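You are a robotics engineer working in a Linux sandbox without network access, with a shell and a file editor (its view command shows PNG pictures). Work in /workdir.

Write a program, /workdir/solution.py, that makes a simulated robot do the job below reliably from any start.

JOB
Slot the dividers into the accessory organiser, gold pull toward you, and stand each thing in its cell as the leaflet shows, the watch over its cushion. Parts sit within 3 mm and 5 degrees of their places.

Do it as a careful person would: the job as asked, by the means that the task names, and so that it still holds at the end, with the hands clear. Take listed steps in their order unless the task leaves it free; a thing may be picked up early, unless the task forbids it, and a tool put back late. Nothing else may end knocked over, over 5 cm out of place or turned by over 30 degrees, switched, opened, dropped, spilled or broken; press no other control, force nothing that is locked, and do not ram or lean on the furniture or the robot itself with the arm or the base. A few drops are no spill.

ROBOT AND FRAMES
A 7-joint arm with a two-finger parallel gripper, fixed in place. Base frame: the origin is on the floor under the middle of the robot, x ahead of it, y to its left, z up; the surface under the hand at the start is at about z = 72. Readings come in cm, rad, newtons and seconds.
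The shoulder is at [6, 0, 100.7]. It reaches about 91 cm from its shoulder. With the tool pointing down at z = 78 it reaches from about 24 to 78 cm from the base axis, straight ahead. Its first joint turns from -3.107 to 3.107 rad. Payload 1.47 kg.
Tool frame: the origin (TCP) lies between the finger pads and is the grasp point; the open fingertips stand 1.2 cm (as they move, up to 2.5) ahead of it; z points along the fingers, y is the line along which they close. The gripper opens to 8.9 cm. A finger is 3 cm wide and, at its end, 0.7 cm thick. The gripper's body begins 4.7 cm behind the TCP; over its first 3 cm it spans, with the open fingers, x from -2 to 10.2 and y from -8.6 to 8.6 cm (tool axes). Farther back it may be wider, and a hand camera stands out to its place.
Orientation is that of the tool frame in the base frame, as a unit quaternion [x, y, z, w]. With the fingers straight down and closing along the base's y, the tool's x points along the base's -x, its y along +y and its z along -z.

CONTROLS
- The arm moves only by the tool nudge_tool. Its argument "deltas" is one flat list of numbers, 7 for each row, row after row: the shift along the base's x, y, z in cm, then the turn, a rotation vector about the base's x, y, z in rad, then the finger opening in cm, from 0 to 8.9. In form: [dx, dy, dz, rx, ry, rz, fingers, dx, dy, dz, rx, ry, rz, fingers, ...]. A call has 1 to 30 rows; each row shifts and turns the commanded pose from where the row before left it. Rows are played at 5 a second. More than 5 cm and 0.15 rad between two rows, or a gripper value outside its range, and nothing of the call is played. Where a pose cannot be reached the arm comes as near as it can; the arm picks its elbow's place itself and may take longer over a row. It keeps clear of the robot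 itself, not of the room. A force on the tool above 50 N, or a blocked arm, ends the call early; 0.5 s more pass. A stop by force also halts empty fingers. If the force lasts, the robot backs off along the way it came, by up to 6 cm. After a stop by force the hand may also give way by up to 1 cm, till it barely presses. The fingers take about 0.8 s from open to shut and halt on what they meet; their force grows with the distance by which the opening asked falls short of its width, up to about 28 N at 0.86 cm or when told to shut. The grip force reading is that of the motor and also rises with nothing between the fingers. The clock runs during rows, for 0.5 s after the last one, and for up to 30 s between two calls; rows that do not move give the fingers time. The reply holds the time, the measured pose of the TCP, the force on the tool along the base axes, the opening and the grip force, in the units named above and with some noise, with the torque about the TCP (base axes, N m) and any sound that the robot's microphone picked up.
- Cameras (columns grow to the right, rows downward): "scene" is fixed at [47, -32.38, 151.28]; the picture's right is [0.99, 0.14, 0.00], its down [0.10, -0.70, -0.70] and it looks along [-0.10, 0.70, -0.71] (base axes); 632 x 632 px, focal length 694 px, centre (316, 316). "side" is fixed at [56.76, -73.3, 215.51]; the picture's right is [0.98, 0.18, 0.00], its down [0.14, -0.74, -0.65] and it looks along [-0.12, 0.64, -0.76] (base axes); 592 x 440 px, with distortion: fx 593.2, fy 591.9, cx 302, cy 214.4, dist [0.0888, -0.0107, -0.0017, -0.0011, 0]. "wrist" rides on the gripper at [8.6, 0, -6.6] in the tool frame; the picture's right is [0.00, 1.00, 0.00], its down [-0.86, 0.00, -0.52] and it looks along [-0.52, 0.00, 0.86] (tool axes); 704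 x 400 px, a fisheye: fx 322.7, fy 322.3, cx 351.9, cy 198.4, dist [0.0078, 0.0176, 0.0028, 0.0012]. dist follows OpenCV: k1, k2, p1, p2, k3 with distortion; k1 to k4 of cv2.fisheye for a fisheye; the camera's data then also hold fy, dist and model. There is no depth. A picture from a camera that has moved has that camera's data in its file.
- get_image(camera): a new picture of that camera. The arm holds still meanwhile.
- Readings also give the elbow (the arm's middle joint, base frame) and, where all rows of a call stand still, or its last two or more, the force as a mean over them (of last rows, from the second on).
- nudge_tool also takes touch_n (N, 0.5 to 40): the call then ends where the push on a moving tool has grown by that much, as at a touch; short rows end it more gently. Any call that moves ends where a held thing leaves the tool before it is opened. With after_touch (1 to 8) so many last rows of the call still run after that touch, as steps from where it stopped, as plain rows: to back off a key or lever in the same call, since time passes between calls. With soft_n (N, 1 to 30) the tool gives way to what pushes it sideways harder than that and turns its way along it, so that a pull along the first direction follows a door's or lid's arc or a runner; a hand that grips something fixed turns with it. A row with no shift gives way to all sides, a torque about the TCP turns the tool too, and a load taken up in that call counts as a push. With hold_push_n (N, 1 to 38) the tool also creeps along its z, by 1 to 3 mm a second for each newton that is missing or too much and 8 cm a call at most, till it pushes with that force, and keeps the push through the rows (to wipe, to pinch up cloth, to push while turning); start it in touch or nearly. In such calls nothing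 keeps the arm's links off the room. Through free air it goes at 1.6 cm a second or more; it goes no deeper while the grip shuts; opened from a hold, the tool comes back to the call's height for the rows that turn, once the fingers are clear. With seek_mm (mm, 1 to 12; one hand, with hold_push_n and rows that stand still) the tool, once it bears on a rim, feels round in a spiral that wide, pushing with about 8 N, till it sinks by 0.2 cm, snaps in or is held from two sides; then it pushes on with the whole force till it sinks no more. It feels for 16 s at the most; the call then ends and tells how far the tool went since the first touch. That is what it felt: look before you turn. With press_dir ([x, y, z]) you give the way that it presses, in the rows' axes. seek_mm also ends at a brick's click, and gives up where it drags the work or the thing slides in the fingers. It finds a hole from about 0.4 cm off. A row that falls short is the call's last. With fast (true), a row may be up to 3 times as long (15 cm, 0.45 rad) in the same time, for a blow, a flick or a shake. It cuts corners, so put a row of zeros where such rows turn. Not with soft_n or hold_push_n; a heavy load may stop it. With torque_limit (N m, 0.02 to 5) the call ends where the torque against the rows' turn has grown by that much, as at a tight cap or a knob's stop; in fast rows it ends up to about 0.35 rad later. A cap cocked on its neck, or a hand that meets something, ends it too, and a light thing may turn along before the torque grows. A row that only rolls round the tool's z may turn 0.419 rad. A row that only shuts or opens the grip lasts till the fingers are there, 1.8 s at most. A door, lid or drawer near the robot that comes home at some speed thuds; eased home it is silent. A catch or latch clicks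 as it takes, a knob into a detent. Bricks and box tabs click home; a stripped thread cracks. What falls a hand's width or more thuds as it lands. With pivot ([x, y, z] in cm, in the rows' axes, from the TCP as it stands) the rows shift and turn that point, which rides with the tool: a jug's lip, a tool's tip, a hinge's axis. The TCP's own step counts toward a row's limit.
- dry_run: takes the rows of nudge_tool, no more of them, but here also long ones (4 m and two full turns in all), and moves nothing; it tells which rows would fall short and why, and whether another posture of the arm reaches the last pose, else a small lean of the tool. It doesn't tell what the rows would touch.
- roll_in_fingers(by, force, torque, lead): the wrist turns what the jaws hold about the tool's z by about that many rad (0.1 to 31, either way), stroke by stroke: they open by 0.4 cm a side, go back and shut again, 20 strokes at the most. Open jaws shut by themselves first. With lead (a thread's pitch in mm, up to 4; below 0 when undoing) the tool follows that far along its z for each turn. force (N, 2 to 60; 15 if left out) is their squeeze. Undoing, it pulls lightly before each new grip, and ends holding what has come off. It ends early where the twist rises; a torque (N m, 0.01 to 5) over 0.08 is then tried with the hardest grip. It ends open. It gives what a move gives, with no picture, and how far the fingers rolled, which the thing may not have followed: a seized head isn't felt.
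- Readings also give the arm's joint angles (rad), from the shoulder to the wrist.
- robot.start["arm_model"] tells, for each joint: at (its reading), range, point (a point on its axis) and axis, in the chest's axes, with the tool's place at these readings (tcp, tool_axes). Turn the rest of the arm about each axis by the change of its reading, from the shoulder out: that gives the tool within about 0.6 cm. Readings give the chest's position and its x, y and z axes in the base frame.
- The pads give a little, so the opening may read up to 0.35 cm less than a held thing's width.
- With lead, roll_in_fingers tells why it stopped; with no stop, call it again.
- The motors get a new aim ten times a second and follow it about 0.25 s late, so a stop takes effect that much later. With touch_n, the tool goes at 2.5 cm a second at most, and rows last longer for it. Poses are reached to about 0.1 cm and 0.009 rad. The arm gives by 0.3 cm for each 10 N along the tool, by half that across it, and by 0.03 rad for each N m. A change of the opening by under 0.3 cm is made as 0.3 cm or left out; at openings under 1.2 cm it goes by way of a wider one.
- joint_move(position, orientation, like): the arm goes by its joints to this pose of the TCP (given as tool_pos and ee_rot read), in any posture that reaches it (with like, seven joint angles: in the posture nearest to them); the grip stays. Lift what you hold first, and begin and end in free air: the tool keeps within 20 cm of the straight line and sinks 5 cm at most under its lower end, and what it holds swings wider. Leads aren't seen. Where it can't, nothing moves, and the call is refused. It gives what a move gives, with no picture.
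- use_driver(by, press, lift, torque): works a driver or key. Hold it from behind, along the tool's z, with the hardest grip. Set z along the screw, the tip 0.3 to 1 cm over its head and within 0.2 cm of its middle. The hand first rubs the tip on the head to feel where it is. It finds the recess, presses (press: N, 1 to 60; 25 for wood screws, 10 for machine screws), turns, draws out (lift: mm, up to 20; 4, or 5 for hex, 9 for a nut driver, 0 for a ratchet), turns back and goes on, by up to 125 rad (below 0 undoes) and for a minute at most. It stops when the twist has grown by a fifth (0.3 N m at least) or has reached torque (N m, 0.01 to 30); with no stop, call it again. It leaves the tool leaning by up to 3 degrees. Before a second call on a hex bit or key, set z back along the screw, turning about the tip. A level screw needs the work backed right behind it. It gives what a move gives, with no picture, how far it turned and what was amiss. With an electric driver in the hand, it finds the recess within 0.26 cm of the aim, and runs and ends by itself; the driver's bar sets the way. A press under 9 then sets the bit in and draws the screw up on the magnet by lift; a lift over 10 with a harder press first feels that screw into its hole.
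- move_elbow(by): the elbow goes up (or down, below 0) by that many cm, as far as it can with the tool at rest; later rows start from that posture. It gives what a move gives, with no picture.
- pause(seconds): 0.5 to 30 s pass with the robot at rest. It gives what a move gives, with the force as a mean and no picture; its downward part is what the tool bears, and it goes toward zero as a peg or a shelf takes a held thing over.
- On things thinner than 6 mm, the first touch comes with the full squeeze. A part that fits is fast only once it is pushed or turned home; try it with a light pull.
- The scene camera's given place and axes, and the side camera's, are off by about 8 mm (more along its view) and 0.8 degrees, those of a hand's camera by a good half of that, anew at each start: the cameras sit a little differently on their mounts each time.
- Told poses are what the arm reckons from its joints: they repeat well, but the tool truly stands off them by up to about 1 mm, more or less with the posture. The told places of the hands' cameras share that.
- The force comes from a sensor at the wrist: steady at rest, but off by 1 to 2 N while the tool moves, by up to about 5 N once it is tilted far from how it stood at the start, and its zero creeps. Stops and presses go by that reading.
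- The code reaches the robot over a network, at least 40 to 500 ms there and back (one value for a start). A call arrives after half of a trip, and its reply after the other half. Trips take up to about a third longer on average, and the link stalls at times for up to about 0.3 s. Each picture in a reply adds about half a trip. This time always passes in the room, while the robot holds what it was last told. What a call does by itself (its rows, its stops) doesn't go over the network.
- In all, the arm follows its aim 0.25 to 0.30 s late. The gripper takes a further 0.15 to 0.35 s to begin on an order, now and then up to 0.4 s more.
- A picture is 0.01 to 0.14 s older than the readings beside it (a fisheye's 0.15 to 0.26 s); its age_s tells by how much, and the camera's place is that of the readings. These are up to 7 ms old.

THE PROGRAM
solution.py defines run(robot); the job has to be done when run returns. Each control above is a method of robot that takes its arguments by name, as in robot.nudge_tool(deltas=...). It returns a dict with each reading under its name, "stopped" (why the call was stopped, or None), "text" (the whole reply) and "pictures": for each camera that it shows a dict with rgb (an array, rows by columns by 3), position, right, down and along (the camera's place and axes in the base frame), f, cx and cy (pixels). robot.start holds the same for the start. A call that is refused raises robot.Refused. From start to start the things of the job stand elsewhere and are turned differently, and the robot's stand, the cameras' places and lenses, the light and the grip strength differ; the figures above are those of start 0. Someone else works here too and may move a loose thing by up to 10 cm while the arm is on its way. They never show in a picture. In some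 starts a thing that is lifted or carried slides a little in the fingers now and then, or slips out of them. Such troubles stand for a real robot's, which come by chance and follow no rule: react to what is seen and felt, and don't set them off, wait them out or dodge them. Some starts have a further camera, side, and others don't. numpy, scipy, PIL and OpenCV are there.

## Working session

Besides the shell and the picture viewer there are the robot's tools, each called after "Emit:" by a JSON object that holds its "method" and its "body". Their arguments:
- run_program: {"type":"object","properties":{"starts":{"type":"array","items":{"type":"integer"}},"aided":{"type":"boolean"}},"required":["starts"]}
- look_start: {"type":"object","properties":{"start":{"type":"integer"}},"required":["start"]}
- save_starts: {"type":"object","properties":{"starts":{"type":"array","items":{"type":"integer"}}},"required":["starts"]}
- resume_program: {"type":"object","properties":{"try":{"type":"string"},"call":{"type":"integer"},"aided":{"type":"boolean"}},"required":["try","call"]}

Start 0 reads:
time: 0.0
tool_pos: [5.58, 40.59, 103.66]
ee_rot: [-0.001, 1.0, 0.0, 0.0]
contact_force: [0.0, 0.0, 0.0]
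moment: [0.0, 0.0, 0.0]
width: 8.87
finger_force: 0.1
joint angles: [1.552, -0.246, 0.024, 2.098, 0.005, 1.29, -1.567]
elbow: [5.8, -2.1, 130.4]
chest position: [-0.0, 0.01, 100.7]
chest axes: [[1.0, 0.0004, 0.0], [-0.0004, 1.0, 0.0], [0.0, 0.0, 1.0]]
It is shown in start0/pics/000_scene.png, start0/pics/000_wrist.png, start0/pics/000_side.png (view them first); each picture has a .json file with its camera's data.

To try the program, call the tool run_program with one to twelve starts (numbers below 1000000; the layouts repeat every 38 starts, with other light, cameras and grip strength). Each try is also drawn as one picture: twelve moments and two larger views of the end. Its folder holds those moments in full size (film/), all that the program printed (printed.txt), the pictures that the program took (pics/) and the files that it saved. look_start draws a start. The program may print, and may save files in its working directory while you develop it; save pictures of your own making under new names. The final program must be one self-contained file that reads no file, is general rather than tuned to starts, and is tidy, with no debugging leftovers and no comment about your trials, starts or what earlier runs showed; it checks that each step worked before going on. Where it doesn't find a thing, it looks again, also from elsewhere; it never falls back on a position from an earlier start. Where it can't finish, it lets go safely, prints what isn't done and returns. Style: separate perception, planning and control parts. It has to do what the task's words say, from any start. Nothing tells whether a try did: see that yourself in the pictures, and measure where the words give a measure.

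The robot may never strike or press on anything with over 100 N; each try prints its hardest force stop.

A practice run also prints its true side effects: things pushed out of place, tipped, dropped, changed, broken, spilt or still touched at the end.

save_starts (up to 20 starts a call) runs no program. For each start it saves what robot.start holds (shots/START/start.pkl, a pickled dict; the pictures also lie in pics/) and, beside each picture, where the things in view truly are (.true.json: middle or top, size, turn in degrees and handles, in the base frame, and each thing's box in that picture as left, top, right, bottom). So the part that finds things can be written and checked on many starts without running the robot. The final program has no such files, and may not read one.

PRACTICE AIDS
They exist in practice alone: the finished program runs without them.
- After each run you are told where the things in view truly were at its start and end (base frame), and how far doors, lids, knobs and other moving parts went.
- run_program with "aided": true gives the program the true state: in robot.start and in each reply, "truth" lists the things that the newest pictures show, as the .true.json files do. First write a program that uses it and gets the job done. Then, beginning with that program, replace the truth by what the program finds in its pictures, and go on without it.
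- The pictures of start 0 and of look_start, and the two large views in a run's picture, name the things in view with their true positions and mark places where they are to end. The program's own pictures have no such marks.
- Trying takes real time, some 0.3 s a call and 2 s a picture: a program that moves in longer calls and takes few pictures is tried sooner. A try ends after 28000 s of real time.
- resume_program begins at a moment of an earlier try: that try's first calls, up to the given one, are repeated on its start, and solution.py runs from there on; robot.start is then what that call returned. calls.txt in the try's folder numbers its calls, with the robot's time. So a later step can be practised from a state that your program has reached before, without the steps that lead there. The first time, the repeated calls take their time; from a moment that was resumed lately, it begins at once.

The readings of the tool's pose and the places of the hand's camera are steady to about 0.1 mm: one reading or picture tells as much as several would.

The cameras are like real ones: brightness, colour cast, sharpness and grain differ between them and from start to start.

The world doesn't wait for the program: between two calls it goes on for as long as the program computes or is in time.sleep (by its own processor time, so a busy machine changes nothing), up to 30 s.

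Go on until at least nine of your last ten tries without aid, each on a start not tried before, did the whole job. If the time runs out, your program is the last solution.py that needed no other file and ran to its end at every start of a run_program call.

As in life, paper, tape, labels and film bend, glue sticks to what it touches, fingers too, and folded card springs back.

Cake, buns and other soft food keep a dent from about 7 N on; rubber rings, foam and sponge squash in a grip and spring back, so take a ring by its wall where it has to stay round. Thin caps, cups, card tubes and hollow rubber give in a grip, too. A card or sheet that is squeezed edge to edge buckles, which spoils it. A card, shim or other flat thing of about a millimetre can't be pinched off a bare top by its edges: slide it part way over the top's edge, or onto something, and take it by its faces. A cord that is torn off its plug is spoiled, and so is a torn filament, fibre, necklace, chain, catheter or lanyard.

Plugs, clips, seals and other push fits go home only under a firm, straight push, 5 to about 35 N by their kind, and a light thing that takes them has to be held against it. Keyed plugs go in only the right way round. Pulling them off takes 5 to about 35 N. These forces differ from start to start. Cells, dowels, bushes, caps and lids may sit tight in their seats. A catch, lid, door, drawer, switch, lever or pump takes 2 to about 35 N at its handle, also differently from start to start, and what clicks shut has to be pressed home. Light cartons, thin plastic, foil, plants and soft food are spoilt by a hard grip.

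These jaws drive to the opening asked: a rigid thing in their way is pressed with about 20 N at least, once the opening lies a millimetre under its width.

```bash
cd /workdir; ls -laR . | head -50; cat start0/pics/*.json; nproc; free -g; python3 -V; pip list 2>/dev/null
```

```text
.:
total 16
drwxr-xr-x  4 agent agent 4096 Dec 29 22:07 .
drwxr-xr-x 22 root  root  4096 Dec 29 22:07 ..
drwxr-xr-x  2 agent agent 4096 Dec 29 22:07 pics
drwxr-xr-x  3 agent agent 4096 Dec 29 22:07 start0

./pics:
total 8
drwxr-xr-x 2 agent agent 4096 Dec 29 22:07 .
drwxr-xr-x 4 agent agent 4096 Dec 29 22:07 ..

./start0:
total 12
drwxr-xr-x 3 agent agent 4096 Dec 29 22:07 .
drwxr-xr-x 4 agent agent 4096 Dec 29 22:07 ..
drwxr-xr-x 2 agent agent 4096 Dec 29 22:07 pics

./start0/pics:
total 1496
drwxr-xr-x 2 agent agent   4096 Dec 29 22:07 .
drwxr-xr-x 3 agent agent   4096 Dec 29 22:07 ..
-rw-r--r-- 1 agent agent    195 Jan  1  1970 000_scene.json
-rw-r--r-- 1 agent agent 624259 Jan  1  1970 000_scene.png
-rw-r--r-- 1 agent agent    275 Jan  1  1970 000_side.json
-rw-r--r-- 1 agent agent 442999 Jan  1  1970 000_side.png
-rw-r--r-- 1 agent agent    268 Jan  1  1970 000_wrist.json
-rw-r--r-- 1 agent agent 435224 Jan  1  1970 000_wrist.png
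{"position": [47.0, -32.38, 151.28], "right": [0.9896, 0.1438, 0.0], "down": [0.1021, -0.7024, -0.7044], "along": [-0.1013, 0.6971, -0.7098], "f": 693.7, "cx": 316.0, "cy": 316.0, "age_s": 0.015}{"position": [56.76, -73.3, 215.51], "right": [0.9832, 0.1827, 0.0], "down": [0.1382, -0.7435, -0.6543], "along": [-0.1196, 0.6432, -0.7563], "f": 593.2, "cx": 302.0, "cy": 214.4, "fy": 591.9, "dist": [0.0888, -0.0107, -0.0017, -0.0011, 0], "model": "radial", "age_s": 0.025}{"position": [-3.14, 40.57, 110.31], "right": [-0.0009, 1.0, 0.0003], "down": [0.8555, 0.0006, 0.5179], "along": [0.5179, 0.0008, -0.8555], "f": 322.7, "cx": 351.9, "cy": 198.4, "fy": 322.3, "dist": [0.0078, 0.0176, 0.0028, 0.0012], "model": "fisheye", "age_s": 0.208}2
               total        used        free      shared  buff/cache   available
Mem:               3           0           3           0           0           3
Swap:              0           0           0
Python 3.13.15
```

View /workdir/start0/pics/000_scene.png

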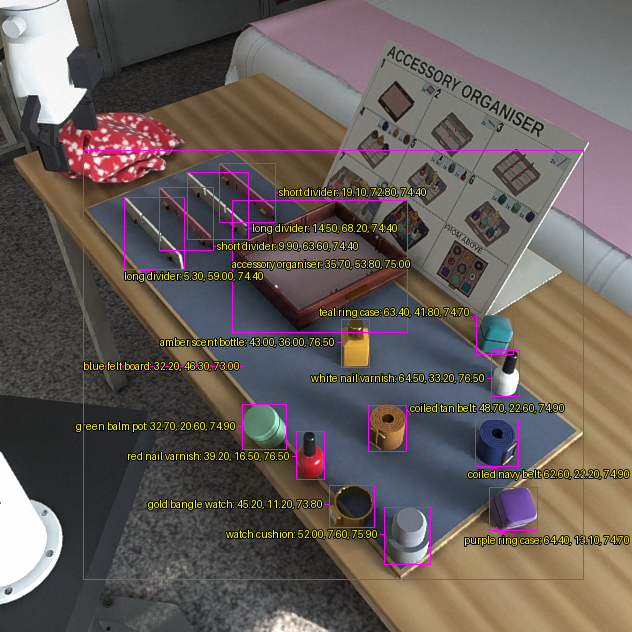

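View /workdir/start0/pics/000_wrist.png

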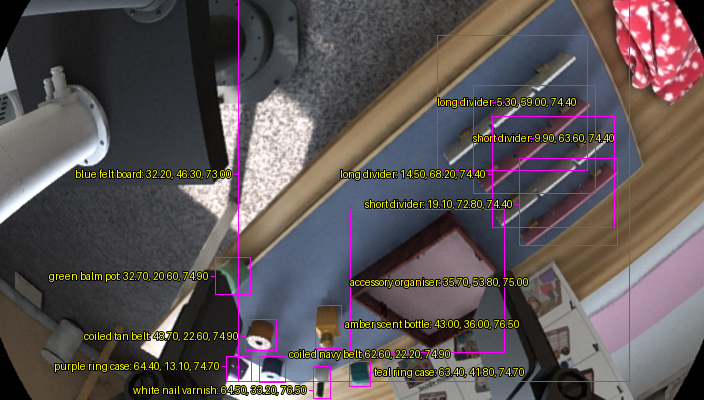

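View /workdir/start0/pics/000_side.png

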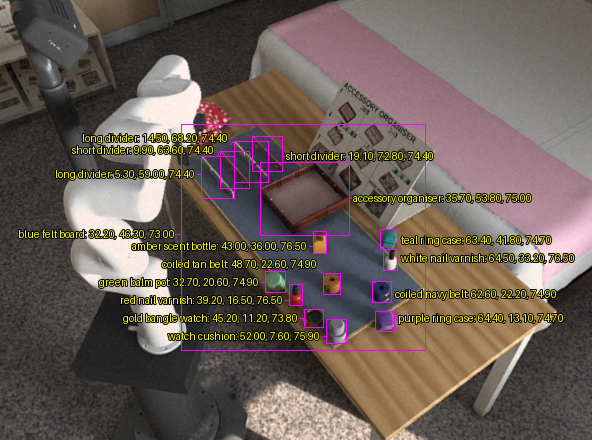

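Emit:
{"method": "save_starts", "body": {"starts": [0,1,2,3,4,5,6,7,8,9,10,11,12,13,14,15,16,17,18,19]}}

```text
shots/0: start.pkl, pics/000_scene.true.json, pics/000_wrist.true.json, pics/000_side.true.json
shots/1: start.pkl, pics/000_scene.true.json, pics/000_wrist.true.json, pics/000_side.true.json
shots/2: start.pkl, pics/000_scene.true.json, pics/000_wrist.true.json, pics/000_side.true.json
shots/3: start.pkl, pics/000_scene.true.json, pics/000_wrist.true.json, pics/000_side.true.json
shots/4: start.pkl, pics/000_scene.true.json, pics/000_wrist.true.json, pics/000_side.true.json
shots/5: start.pkl, pics/000_scene.true.json, pics/000_wrist.true.json, pics/000_side.true.json
shots/6: start.pkl, pics/000_scene.true.json, pics/000_wrist.true.json, pics/000_side.true.json
shots/7: start.pkl, pics/000_scene.true.json, pics/000_wrist.true.json, pics/000_side.true.json
shots/8: start.pkl, pics/000_scene.true.json, pics/000_wrist.true.json, pics/000_side.true.json
shots/9: start.pkl, pics/000_scene.true.json, pics/000_wrist.true.json, pics/000_side.true.json
shots/10: start.pkl, pics/000_scene.true.json, pics/000_wrist.true.json, pics/000_side.true.json
shots/11: start.pkl, pics/000_scene.true.json, pics/000_wrist.true.json, pics/000_side.true.json
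shots/12: start.pkl, pics/000_scene.true.json, pics/000_wrist.true.json, pics/000_side.true.json
shots/13: start.pkl, pics/000_scene.true.json, pics/000_wrist.true.json, pics/000_side.true.json
shots/14: start.pkl, pics/000_scene.true.json, pics/000_wrist.true.json, pics/000_side.true.json
shots/15: start.pkl, pics/000_scene.true.json, pics/000_wrist.true.json, pics/000_side.true.json
shots/16: start.pkl, pics/000_scene.true.json, pics/000_wrist.true.json, pics/000_side.true.json
shots/17: start.pkl, pics/000_scene.true.json, pics/000_wrist.true.json, pics/000_side.true.json
shots/18: start.pkl, pics/000_scene.true.json, pics/000_wrist.true.json, pics/000_side.true.json
shots/19: start.pkl, pics/000_scene.true.json, pics/000_wrist.true.json, pics/000_side.true.json
```

Emit:
{"method": "look_start", "body": {"start": 1}}

```text
time: 0.0
tool_pos: [4.19, 49.37, 97.83]
ee_rot: [0.001, 1.0, 0.0, -0.001]
contact_force: [0.0, 0.0, 0.0]
moment: [0.0, 0.0, 0.0]
width: 8.9
finger_force: 0.0
joint angles: [1.597, 0.073, 0.01, 1.92, 0.0, 1.147, -1.532]
elbow: [5.7, 7.38, 129.5]
chest position: [0.02, -0.02, 100.7]
chest axes: [[1.0, 0.0, 0.0], [0.0, 1.0, 0.0], [0.0, 0.0, 1.0]]
pictures: runs/002_start1/pics/000_scene.png, runs/002_start1/pics/000_wrist.png, runs/002_start1/pics/000_side.png
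```

```bash
cd /workdir; ls shots/0 shots/0/pics; cat shots/0/pics/000_scene.true.json; echo; python3 -c "
import pickle
s=pickle.load(open('shots/0/start.pkl','rb'))
for k,v in s.items():
    if k!='pictures': print(k,':',v)
    else:
        for c,p in v.items(): print(c,{a:(b if a!='rgb' else b.shape) for a,b in p.items()})
"; python3 -c "
import numpy,scipy,cv2,PIL;print(numpy.__version__,scipy.__version__,cv2.__version__,PIL.__version__)"; python3 -c "import matplotlib" ; python3 -c "import sklearn"; python3 -c "import torch"; which gcc g++ cc
```

```text
shots/0:
pics
start.pkl

shots/0/pics:
000_scene.json
000_scene.png
000_scene.true.json
000_side.json
000_side.png
000_side.true.json
000_wrist.json
000_wrist.png
000_wrist.true.json
{"time_s": 0.0, "things": [{"name": "accessory organiser", "centre": [35.7, 53.8, 75.0], "size": [21.8, 20.7, 4.3], "yaw": 44.0, "tilt": 0, "foot_top_z": [72.9, 77.2], "box": [232, 200, 407, 332]}, {"name": "long divider", "centre": [5.3, 59.0, 74.4], "size": [20.4, 0.4, 3.0], "yaw": -45.0, "tilt": 0, "foot_top_z": [72.9, 75.9], "box": [124, 197, 184, 269]}, {"name": "short divider", "centre": [9.9, 63.6, 74.4], "size": [18.0, 0.4, 3.0], "yaw": -45.0, "tilt": 0, "foot_top_z": [72.9, 75.9], "box": [159, 187, 213, 250]}, {"name": "long divider", "centre": [14.5, 68.2, 74.4], "size": [20.4, 0.4, 3.0], "yaw": -45.0, "tilt": 0, "foot_top_z": [72.9, 75.9], "box": [187, 172, 248, 239]}, {"name": "short divider", "centre": [19.1, 72.8, 74.4], "size": [18.0, 0.4, 3.0], "yaw": -45.0, "tilt": 0, "foot_top_z": [72.9, 75.9], "box": [219, 163, 275, 222]}, {"name": "coiled tan belt", "centre": [48.7, 22.6, 74.9], "size": [5.0, 5.0, 4.0], "yaw": -124.0, "tilt": 0, "foot_top_z": [72.9, 76.9], "box": [368, 405, 406, 451]}, {"name": "amber scent bottle",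 "centre": [43.0, 36.0, 76.5], "size": [3.8, 3.8, 7.2], "yaw": 10.0, "tilt": 0, "foot_top_z": [72.9, 80.1], "box": [341, 319, 369, 367]}, {"name": "coiled navy belt", "centre": [62.6, 22.2, 74.9], "size": [5.0, 5.0, 4.0], "yaw": -40.0, "tilt": 0, "foot_top_z": [72.9, 76.9], "box": [475, 419, 518, 466]}, {"name": "red nail varnish", "centre": [39.2, 16.5, 76.5], "size": [3.6, 3.6, 7.2], "yaw": 7.0, "tilt": 0, "foot_top_z": [72.9, 80.1], "box": [296, 431, 324, 479]}, {"name": "watch cushion", "centre": [52.0, 7.6, 75.9], "size": [5.1, 5.1, 6.0], "yaw": 62.0, "tilt": 0, "foot_top_z": [72.9, 78.9], "box": [384, 507, 430, 564]}, {"name": "white nail varnish", "centre": [64.5, 33.2, 76.5], "size": [3.6, 3.6, 7.2], "yaw": 161.0, "tilt": 0, "foot_top_z": [72.9, 80.1], "box": [491, 350, 519, 396]}, {"name": "purple ring case", "centre": [64.4, 13.1, 74.7], "size": [4.0, 4.0, 4.6], "yaw": -159.0, "tilt": 18, "foot_top_z": [71.9, 77.5], "box": [489, 487, 537, 530]}, {"name": "green balm pot", "centre": [32.7, 20.6, 74.9], "size": [4.7, 4.7, 4.6], "yaw": 86.0, "tilt": 21, "foot_top_z": [71.5, 78.2], "box": [242, 404, 286, 449]}, {"name": "teal ring case", "centre": [63.4, 41.8, 74.7], "size": [4.0, 4.0, 4.6], "yaw": 5.0, "tilt": 12, "foot_top_z": [71.9, 77.6], "box": [476, 315, 513, 354]}, {"name": "gold bangle watch", "centre": [45.2, 11.2, 73.8], "size": [4.9, 5.4, 1.8], "yaw": -54.0, "tilt": 0, "foot_top_z": [72.9, 74.7], "box": [329, 485, 374, 527]}, {"name": "blue felt board", "centre": [32.2, 46.3, 73.0], "size": [88.0, 33.0, 2.0], "yaw": -45.0, "tilt": 0, "foot_top_z": [72.0, 74.0], "box": [83, 150, 583, 579]}]}
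stopped : None
text : time: 0.0
tool_pos: [5.58, 40.59, 103.66]
ee_rot: [-0.001, 1.0, 0.0, 0.0]
contact_force: [0.0, 0.0, 0.0]
moment: [0.0, 0.0, 0.0]
width: 8.87
finger_force: 0.1
joint angles: [1.552, -0.246, 0.024, 2.098, 0.005, 1.29, -1.567]
elbow: [5.8, -2.1, 130.4]
chest position: [-0.0, 0.01, 100.7]
chest axes: [[1.0, 0.0004, 0.0], [-0.0004, 1.0, 0.0], [0.0, 0.0, 1.0]]
time : 0.0
tool_pos : [5.58, 40.59, 103.66]
ee_rot : [-0.001, 1.0, 0.0, 0.0]
contact_force : [0.0, 0.0, 0.0]
moment : [0.0, 0.0, 0.0]
width : 8.87
finger_force : 0.1
joint angles : [1.552, -0.246, 0.024, 2.098, 0.005, 1.29, -1.567]
elbow : [5.8, -2.1, 130.4]
chest position : [-0.0, 0.01, 100.7]
chest axes : [[1.0, 0.0004, 0.0], [-0.0004, 1.0, 0.0], [0.0, 0.0, 1.0]]
scene {'position': array([ 47.  , -32.38, 151.28]), 'right': array([0.9896, 0.1438, 0.    ]), 'down': array([ 0.1021, -0.7024, -0.7044]), 'along': array([-0.1013,  0.6971, -0.7098]), 'f': 693.7, 'cx': 316.0, 'cy': 316.0, 'age_s': 0.015, 'rgb': (632, 632, 3)}
wrist {'position': array([ -3.14,  40.57, 110.31]), 'right': array([-9.e-04,  1.e+00,  3.e-04]), 'down': array([8.555e-01, 6.000e-04, 5.179e-01]), 'along': array([ 5.179e-01,  8.000e-04, -8.555e-01]), 'f': 322.7, 'cx': 351.9, 'cy': 198.4, 'fy': 322.3, 'dist': array([0.0078, 0.0176, 0.0028, 0.0012]), 'model': 'fisheye', 'age_s': 0.208, 'rgb': (400, 704, 3)}
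side {'position': array([ 56.76, -73.3 , 215.51]), 'right': array([0.9832, 0.1827, 0.    ]), 'down': array([ 0.1382, -0.7435, -0.6543]), 'along': array([-0.1196,  0.6432, -0.7563]), 'f': 593.2, 'cx': 302.0, 'cy': 214.4, 'fy': 591.9, 'dist': array([ 0.0888, -0.0107, -0.0017, -0.0011,  0.    ]), 'model': 'radial', 'age_s': 0.025, 'rgb': (440, 592, 3)}
arm_model : {'at': [1.5523, -0.24644, 0.02496, 2.09823, 0.00559, 1.28997, -1.56713], 'range': [[-3.05433, 3.05433], [-2.02458, 2.05949], [-3.05433, 3.05433], [-0.05236, 3.15905], [-3.05433, 3.05433], [-1.65806, 3.10669], [-3.05433, 3.05433]], 'point': [[6.0, 0.0, 0.0], [6.0, 0.0, 0.0], [5.87, -7.15, 28.42], [5.83, -2.05, 29.7], [5.64, 33.0, 27.64], [5.64, 33.0, 27.64], [5.62, 40.6, 17.94]], 'axis': [[0.0, 0.0, 1.0], [-0.9998, 0.0185, 0.0], [-0.0045, -0.2439, 0.9698], [-1.0, -0.0057, -0.0061], [-0.0038, 0.9607, -0.2774], [-1.0, -0.0042, -0.0007], [0.0007, -0.0003, -1.0]], 'slides': [False, False, False, False, False, False, False], 'tcp': [5.63, 40.59, 2.96], 'tool_axes': [[-1.0, -0.0006, -0.0007], [-0.0006, 1.0, -0.0003], [0.0007, -0.0003, -1.0]]}
2.3.5 1.16.1 4.12.0 12.3.0Traceback (most recent call last):
  File "<string>", line 1, in <module>
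    import matplotlib
ModuleNotFoundError: No module named 'matplotlib'
Traceback (most recent call last):
  File "<string>", line 1, in <module>
    import sklearn
ModuleNotFoundError: No module named 'sklearn'
Traceback (most recent call last):
  File "<string>", line 1, in <module>
    import torch
ModuleNotFoundError: No module named 'torch'
which: no gcc in (/usr/local/sbin:/usr/local/bin:/usr/sbin:/usr/bin:/sbin:/bin)
which: no g++ in (/usr/local/sbin:/usr/local/bin:/usr/sbin:/usr/bin:/sbin:/bin)
which: no cc in (/usr/local/sbin:/usr/local/bin:/usr/sbin:/usr/bin:/sbin:/bin)
```

View /workdir/runs/002_start1/pics/000_scene.png

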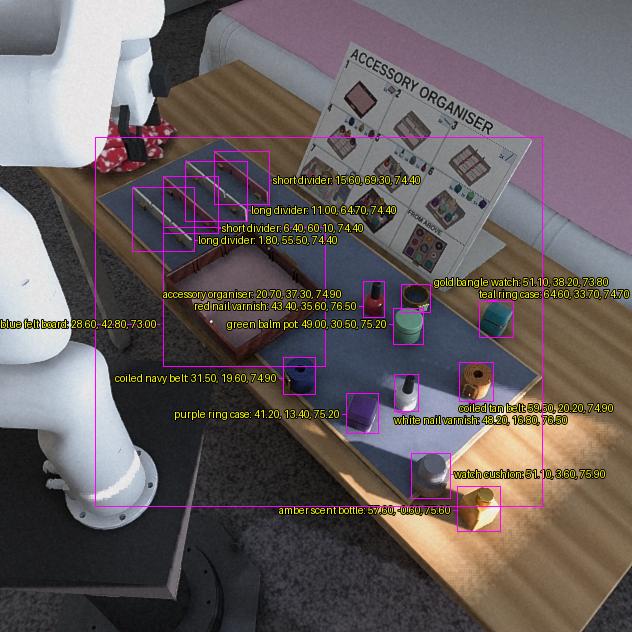

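Emit:
{"method": "save_starts", "body": {"starts": [20,21,22,23,24,25,26,27]}}

```text
shots/20: start.pkl, pics/000_scene.true.json, pics/000_wrist.true.json, pics/000_side.true.json
shots/21: start.pkl, pics/000_scene.true.json, pics/000_wrist.true.json, pics/000_side.true.json
shots/22: start.pkl, pics/000_scene.true.json, pics/000_wrist.true.json, pics/000_side.true.json
shots/23: start.pkl, pics/000_scene.true.json, pics/000_wrist.true.json, pics/000_side.true.json
shots/24: start.pkl, pics/000_scene.true.json, pics/000_wrist.true.json, pics/000_side.true.json
shots/25: start.pkl, pics/000_scene.true.json, pics/000_wrist.true.json, pics/000_side.true.json
shots/26: start.pkl, pics/000_scene.true.json, pics/000_wrist.true.json, pics/000_side.true.json
shots/27: start.pkl, pics/000_scene.true.json, pics/000_wrist.true.json, pics/000_side.true.json
```

```bash
cd /workdir; mkdir -p tmp; cat > mont.py <<'E'
import pickle,sys,numpy as np,cv2
def load(i): return pickle.load(open(f'shots/{i}/start.pkl','rb'))
if __name__=='__main__':
    for g in range(0,20,6):
        ims=[]
        for i in range(g,g+6):
            try: s=load(i)
            except: continue
            im=cv2.resize(s['pictures']['scene']['rgb'],(632,632))[:,:,::-1].copy()
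            cv2.putText(im,str(i),(5,25),0,0.9,(0,255,255),2)
            ims.append(im)
            p=s['pictures']['scene']
            print(i,s['tool_pos'],list(s['pictures']),p['position'],p['rgb'].shape,p['f'],p.get('dist'),s['pictures']['wrist']['rgb'].shape,s['pictures']['wrist']['f'],s['pictures']['wrist'].get('model'))
        while len(ims)<6: ims.append(ims[0]*0)
        cv2.imwrite(f'tmp/m{g}.png',np.vstack([np.hstack(ims[:3]),np.hstack(ims[3:])]))
E
python3 mont.py
```

```text
0 [5.58, 40.59, 103.66] ['scene', 'wrist', 'side'] [ 47.   -32.38 151.28] (632, 632, 3) 693.7 None (400, 704, 3) 322.7 fisheye
1 [4.19, 49.37, 97.83] ['scene', 'wrist', 'side'] [ 35.25 -36.11 159.01] (632, 632, 3) 621.2 None (400, 704, 3) 322.7 fisheye
2 [28.19, 35.21, 97.88] ['scene', 'wrist', 'side'] [ 41.6  -31.1  145.59] (632, 632, 3) 617.2 None (400, 704, 3) 322.7 fisheye
3 [1.48, 53.13, 104.12] ['scene', 'wrist', 'side'] [ 45.99 -37.1  140.4 ] (632, 632, 3) 638.4 None (400, 704, 3) 322.7 fisheye
4 [38.89, 18.16, 106.38] ['scene', 'wrist', 'side'] [-53.78  49.32 138.29] (632, 632, 3) 667.0 None (400, 704, 3) 322.7 fisheye
5 [7.59, 44.28, 97.75] ['scene', 'wrist', 'side'] [ 54.05 -61.04 169.38] (632, 632, 3) 868.2 None (400, 704, 3) 322.7 fisheye
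6 [45.37, -28.16, 100.49] ['scene', 'wrist', 'side'] [ 16.12  78.54 145.45] (632, 632, 3) 654.5 None (400, 704, 3) 322.7 fisheye
7 [11.93, 47.75, 98.09] ['scene', 'wrist', 'side'] [ 68.73 -31.06 140.94] (632, 632, 3) 623.6 None (400, 704, 3) 322.7 fisheye
8 [37.44, 11.48, 106.89] ['scene', 'wrist', 'side'] [113.11  40.74 193.84] (632, 632, 3) 813.1 None (400, 704, 3) 322.7 fisheye
9 [43.82, 1.36, 102.01] ['scene', 'wrist', 'side'] [  9.35 -76.35 146.11] (632, 632, 3) 675.9 None (400, 704, 3) 322.7 fisheye
10 [38.38, 25.83, 105.87] ['scene', 'wrist', 'side'] [ 15.72 -37.56 167.67] (632, 632, 3) 635.7 None (400, 704, 3) 322.7 fisheye
11 [25.39, -39.13, 98.94] ['scene', 'wrist', 'side'] [ 27.68  62.22 153.21] (632, 632, 3) 609.1 None (400, 704, 3) 322.7 fisheye
12 [10.22, 36.56, 106.1] ['scene', 'wrist', 'side'] [ 31.71 -48.03 136.47] (632, 632, 3) 673.3 None (400, 704, 3) 322.7 fisheye
13 [23.36, 34.77, 98.99] ['scene', 'wrist', 'side'] [  3.04 -61.35 195.42] (632, 632, 3) 868.2 None (400, 704, 3) 322.7 fisheye
14 [2.08, 37.1, 102.81] ['scene', 'wrist', 'side'] [ 73.72 -72.17 164.64] (632, 632, 3) 868.2 None (400, 704, 3) 322.7 fisheye
15 [14.01, 45.94, 99.49] ['scene', 'wrist', 'side'] [ 49.07  -4.3  165.7 ] (632, 632, 3) 577.4 None (400, 704, 3) 322.7 fisheye
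16 [26.17, 27.57, 105.92] ['scene', 'wrist', 'side'] [-22.67  72.61 138.8 ] (632, 632, 3) 581.7 None (400, 704, 3) 322.7 fisheye
17 [44.9, -11.3, 103.2] ['scene', 'wrist', 'side'] [ -8.5  -87.77 172.21] (632, 632, 3) 868.2 None (400, 704, 3) 322.7 fisheye
18 [45.64, 7.83, 105.66] ['scene', 'wrist', 'side'] [ -2.67 101.51 160.96] (632, 632, 3) 868.2 None (400, 704, 3) 322.7 fisheye
19 [37.86, 26.63, 107.35] ['scene', 'wrist', 'side'] [ 47.2  -29.69 157.47] (632, 632, 3) 629.8 None (400, 704, 3) 322.7 fisheye
20 [44.46, -12.8, 98.63] ['scene', 'wrist', 'side'] [ 18.79  67.05 154.34] (632, 632, 3) 671.1 None (400, 704, 3) 322.7 fisheye
21 [50.39, 0.44, 98.47] ['scene', 'wrist', 'side'] [-37.6   49.09 191.09] (632, 632, 3) 868.2 None (400, 704, 3) 322.7 fisheye
22 [44.39, 8.84, 104.03] ['scene', 'wrist', 'side'] [-103.04   96.23  175.42] (632, 632, 3) 868.2 None (400, 704, 3) 322.7 fisheye
23 [41.99, 27.27, 104.51] ['scene', 'wrist', 'side'] [-35.49  37.98 140.56] (632, 632, 3) 508.9 None (400, 704, 3) 322.7 fisheye
```

View /workdir/tmp/m0.png

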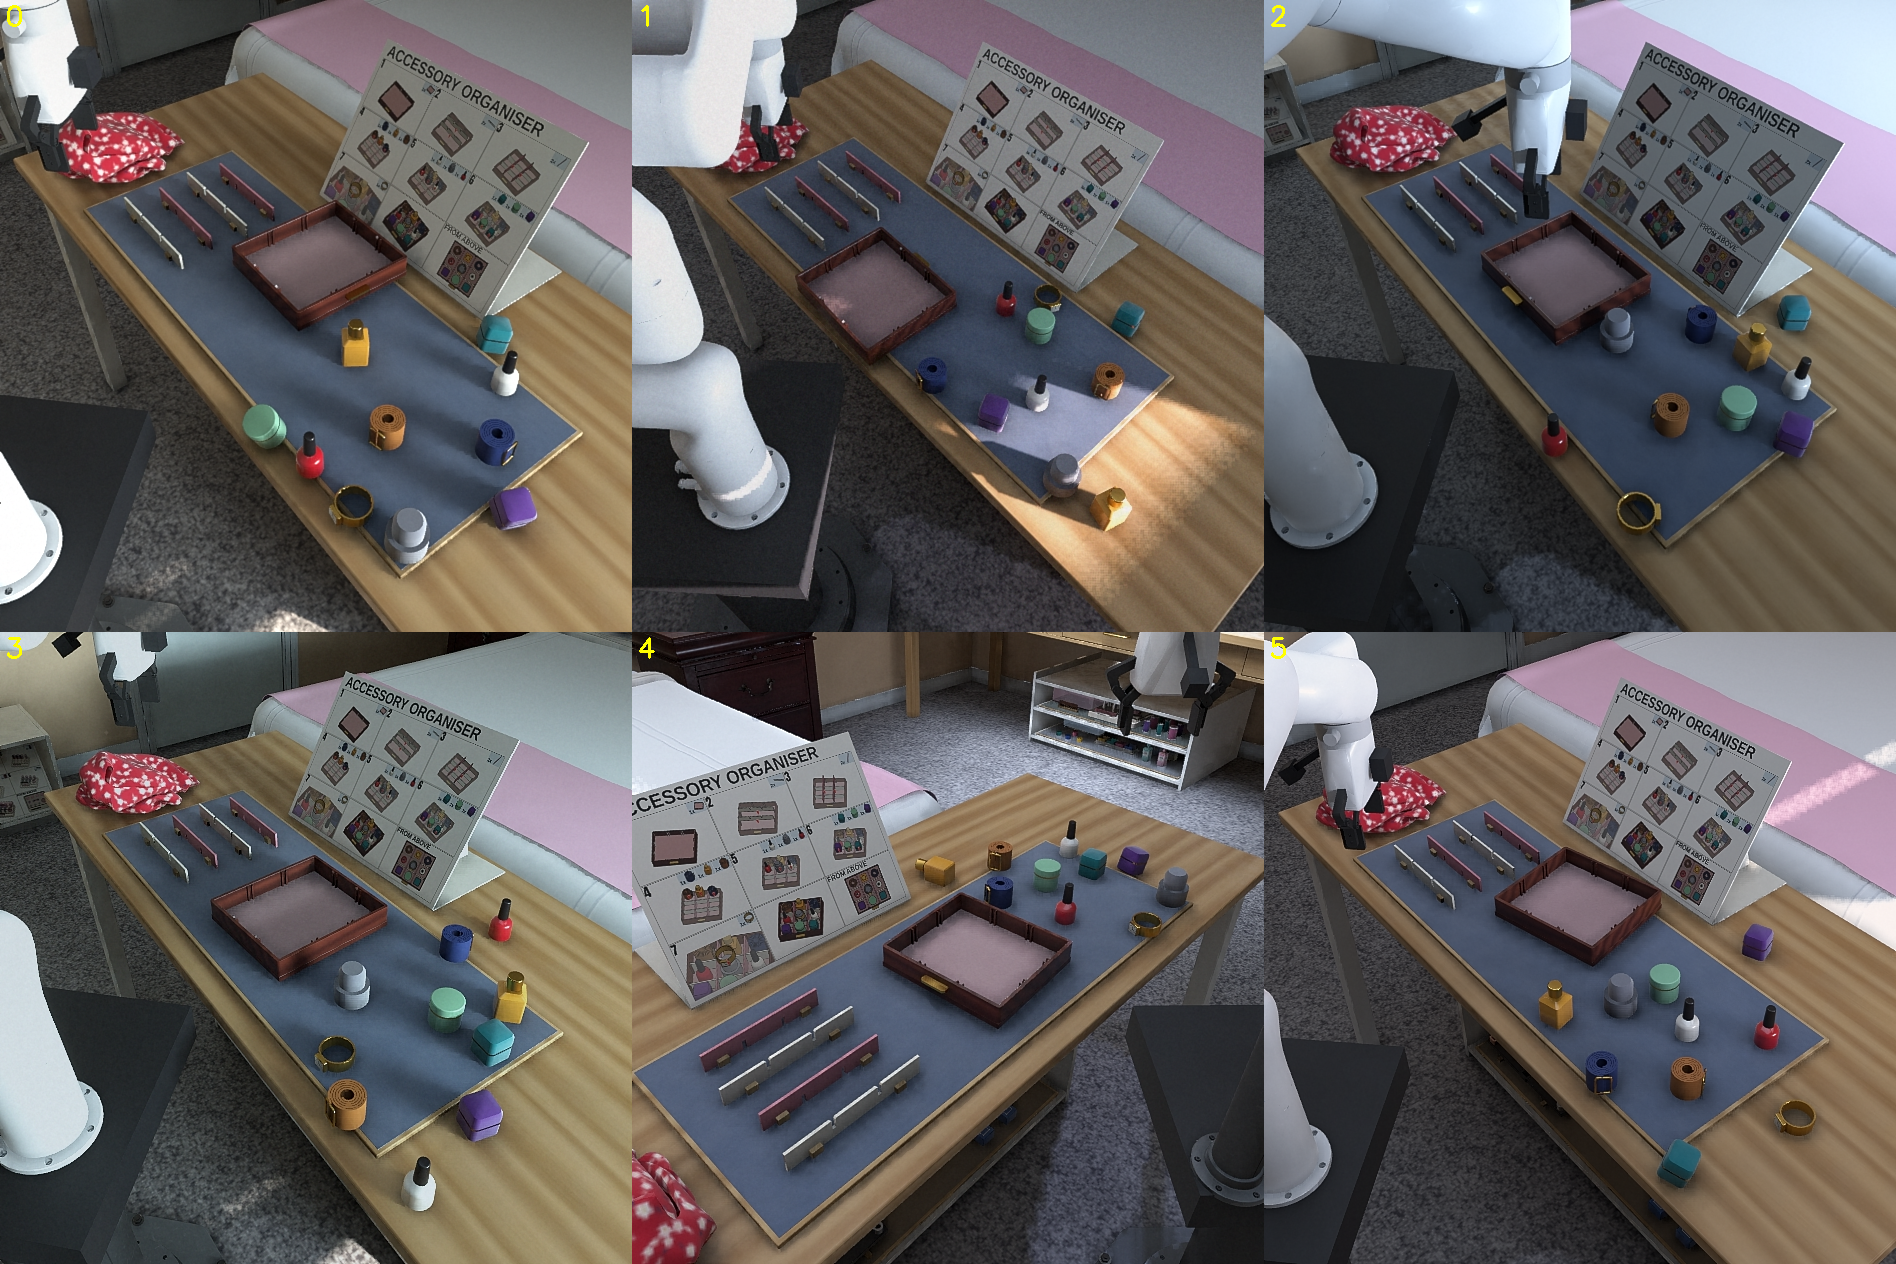

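View /workdir/tmp/m6.png

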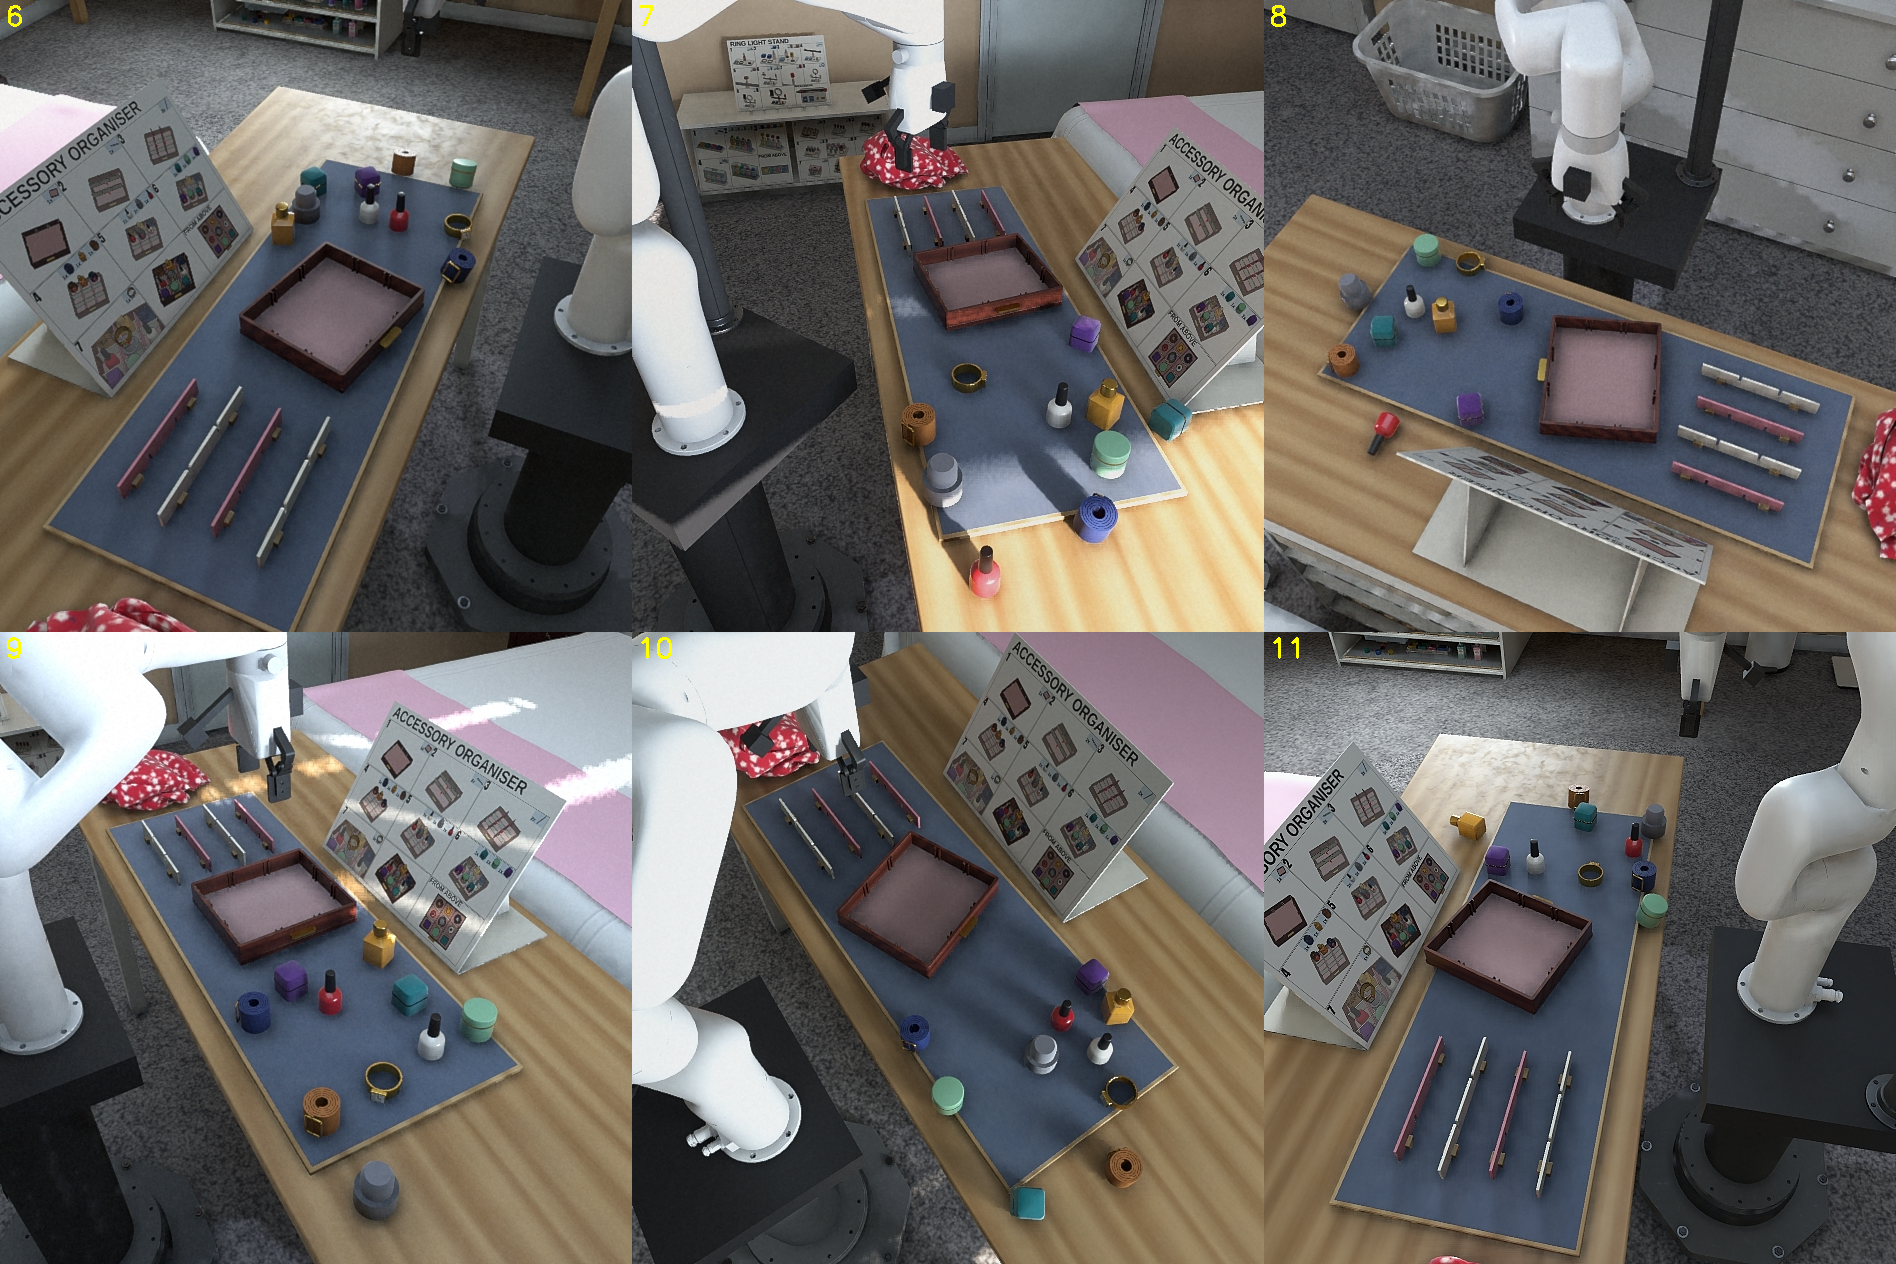

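Emit:
{"method": "save_starts", "body": {"starts": [28,29,30,31,32,33,34,35,36,37,38,39]}}

```text
shots/28: start.pkl, pics/000_scene.true.json, pics/000_wrist.true.json, pics/000_side.true.json
shots/29: start.pkl, pics/000_scene.true.json, pics/000_wrist.true.json, pics/000_side.true.json
shots/30: start.pkl, pics/000_scene.true.json, pics/000_wrist.true.json, pics/000_side.true.json
shots/31: start.pkl, pics/000_scene.true.json, pics/000_wrist.true.json, pics/000_side.true.json
shots/32: start.pkl, pics/000_scene.true.json, pics/000_wrist.true.json, pics/000_side.true.json
shots/33: start.pkl, pics/000_scene.true.json, pics/000_wrist.true.json, pics/000_side.true.json
shots/34: start.pkl, pics/000_scene.true.json, pics/000_wrist.true.json, pics/000_side.true.json
shots/35: start.pkl, pics/000_scene.true.json, pics/000_wrist.true.json, pics/000_side.true.json
shots/36: start.pkl, pics/000_scene.true.json, pics/000_wrist.true.json, pics/000_side.true.json
shots/37: start.pkl, pics/000_scene.true.json, pics/000_wrist.true.json, pics/000_side.true.json
shots/38: start.pkl, pics/000_scene.true.json, pics/000_wrist.true.json, pics/000_side.true.json
shots/39: start.pkl, pics/000_scene.true.json, pics/000_wrist.true.json, pics/000_side.true.json
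```

```bash
cd /workdir; cat > tr.py <<'E'
import json,glob,numpy as np,os
def truth(i):
    out={}
    for c in ('scene','side','wrist'):
        f=f'shots/{i}/pics/000_{c}.true.json'
        if not os.path.exists(f): continue
        for t in json.load(open(f))['things']:
            out[(t['name'],tuple(t['centre']))]=t
    return list(out.values())
if __name__=='__main__':
  for i in range(40):
    T=truth(i)
    if not T: continue
    b=[t for t in T if t['name']=='blue felt board'][0]; o=[t for t in T if t['name']=='accessory organiser'][0]
    a=np.radians(b['yaw']); R=np.array([[np.cos(a),np.sin(a)],[-np.sin(a),np.cos(a)]])
    rel=lambda t:np.round(R@(np.array(t['centre'][:2])-b['centre'][:2]),1)
    print(i,len(T),'board',b['centre'],b['yaw'],'robot',np.round(R@-np.array(b['centre'][:2]),1),'tray',rel(o),o['centre'][2],(o['yaw']-b['yaw']+180)%360-180,o['tilt'],[(t['name'].split()[0],t['tilt']) for t in T if t['tilt']>2], set(t['name'] for t in T)-set(t['name'] for t in truth(0)))
E
python3 tr.py
python3 - <<'E'
import cv2
im=cv2.imread('/workdir/shots/4/pics/000_scene.png')
cv2.imwrite('/workdir/tmp/a.png',cv2.resize(im[80:400,0:300],None,fx=4,fy=4,interpolation=cv2.INTER_CUBIC))
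E
```

```text
0 16 board [32.2, 46.3, 73.0] -45.0 robot [ 10.  -55.5] tray [-2.8  7.8] 75.0 89.0 0 [('purple', 18), ('green', 21), ('teal', 12)] set()
1 16 board [28.6, 42.8, 73.0] -45.0 robot [ 10.  -50.5] tray [-1.7 -9.5] 74.9 179.0 1 [('teal', 15)] set()
2 16 board [28.6, 42.8, 73.0] -45.0 robot [ 10.  -50.5] tray [0.1 0.4] 75.0 0.0 0 [] set()
3 16 board [25.1, 46.3, 73.0] -45.0 robot [ 15.  -50.5] tray [ 2.5 -0.1] 75.0 -87.0 0 [] set()Traceback (most recent call last):
  File "/workdir/tr.py", line 14, in <module>
    b=[t for t in T if t['name']=='blue felt board'][0]; o=[t for t in T if t['name']=='accessory organiser'][0]
      ~~~~~~~~~~~~~~~~~~~~~~~~~~~~~~~~~~~~~~~~~~~~~~^^^
IndexError: list index out of range
```

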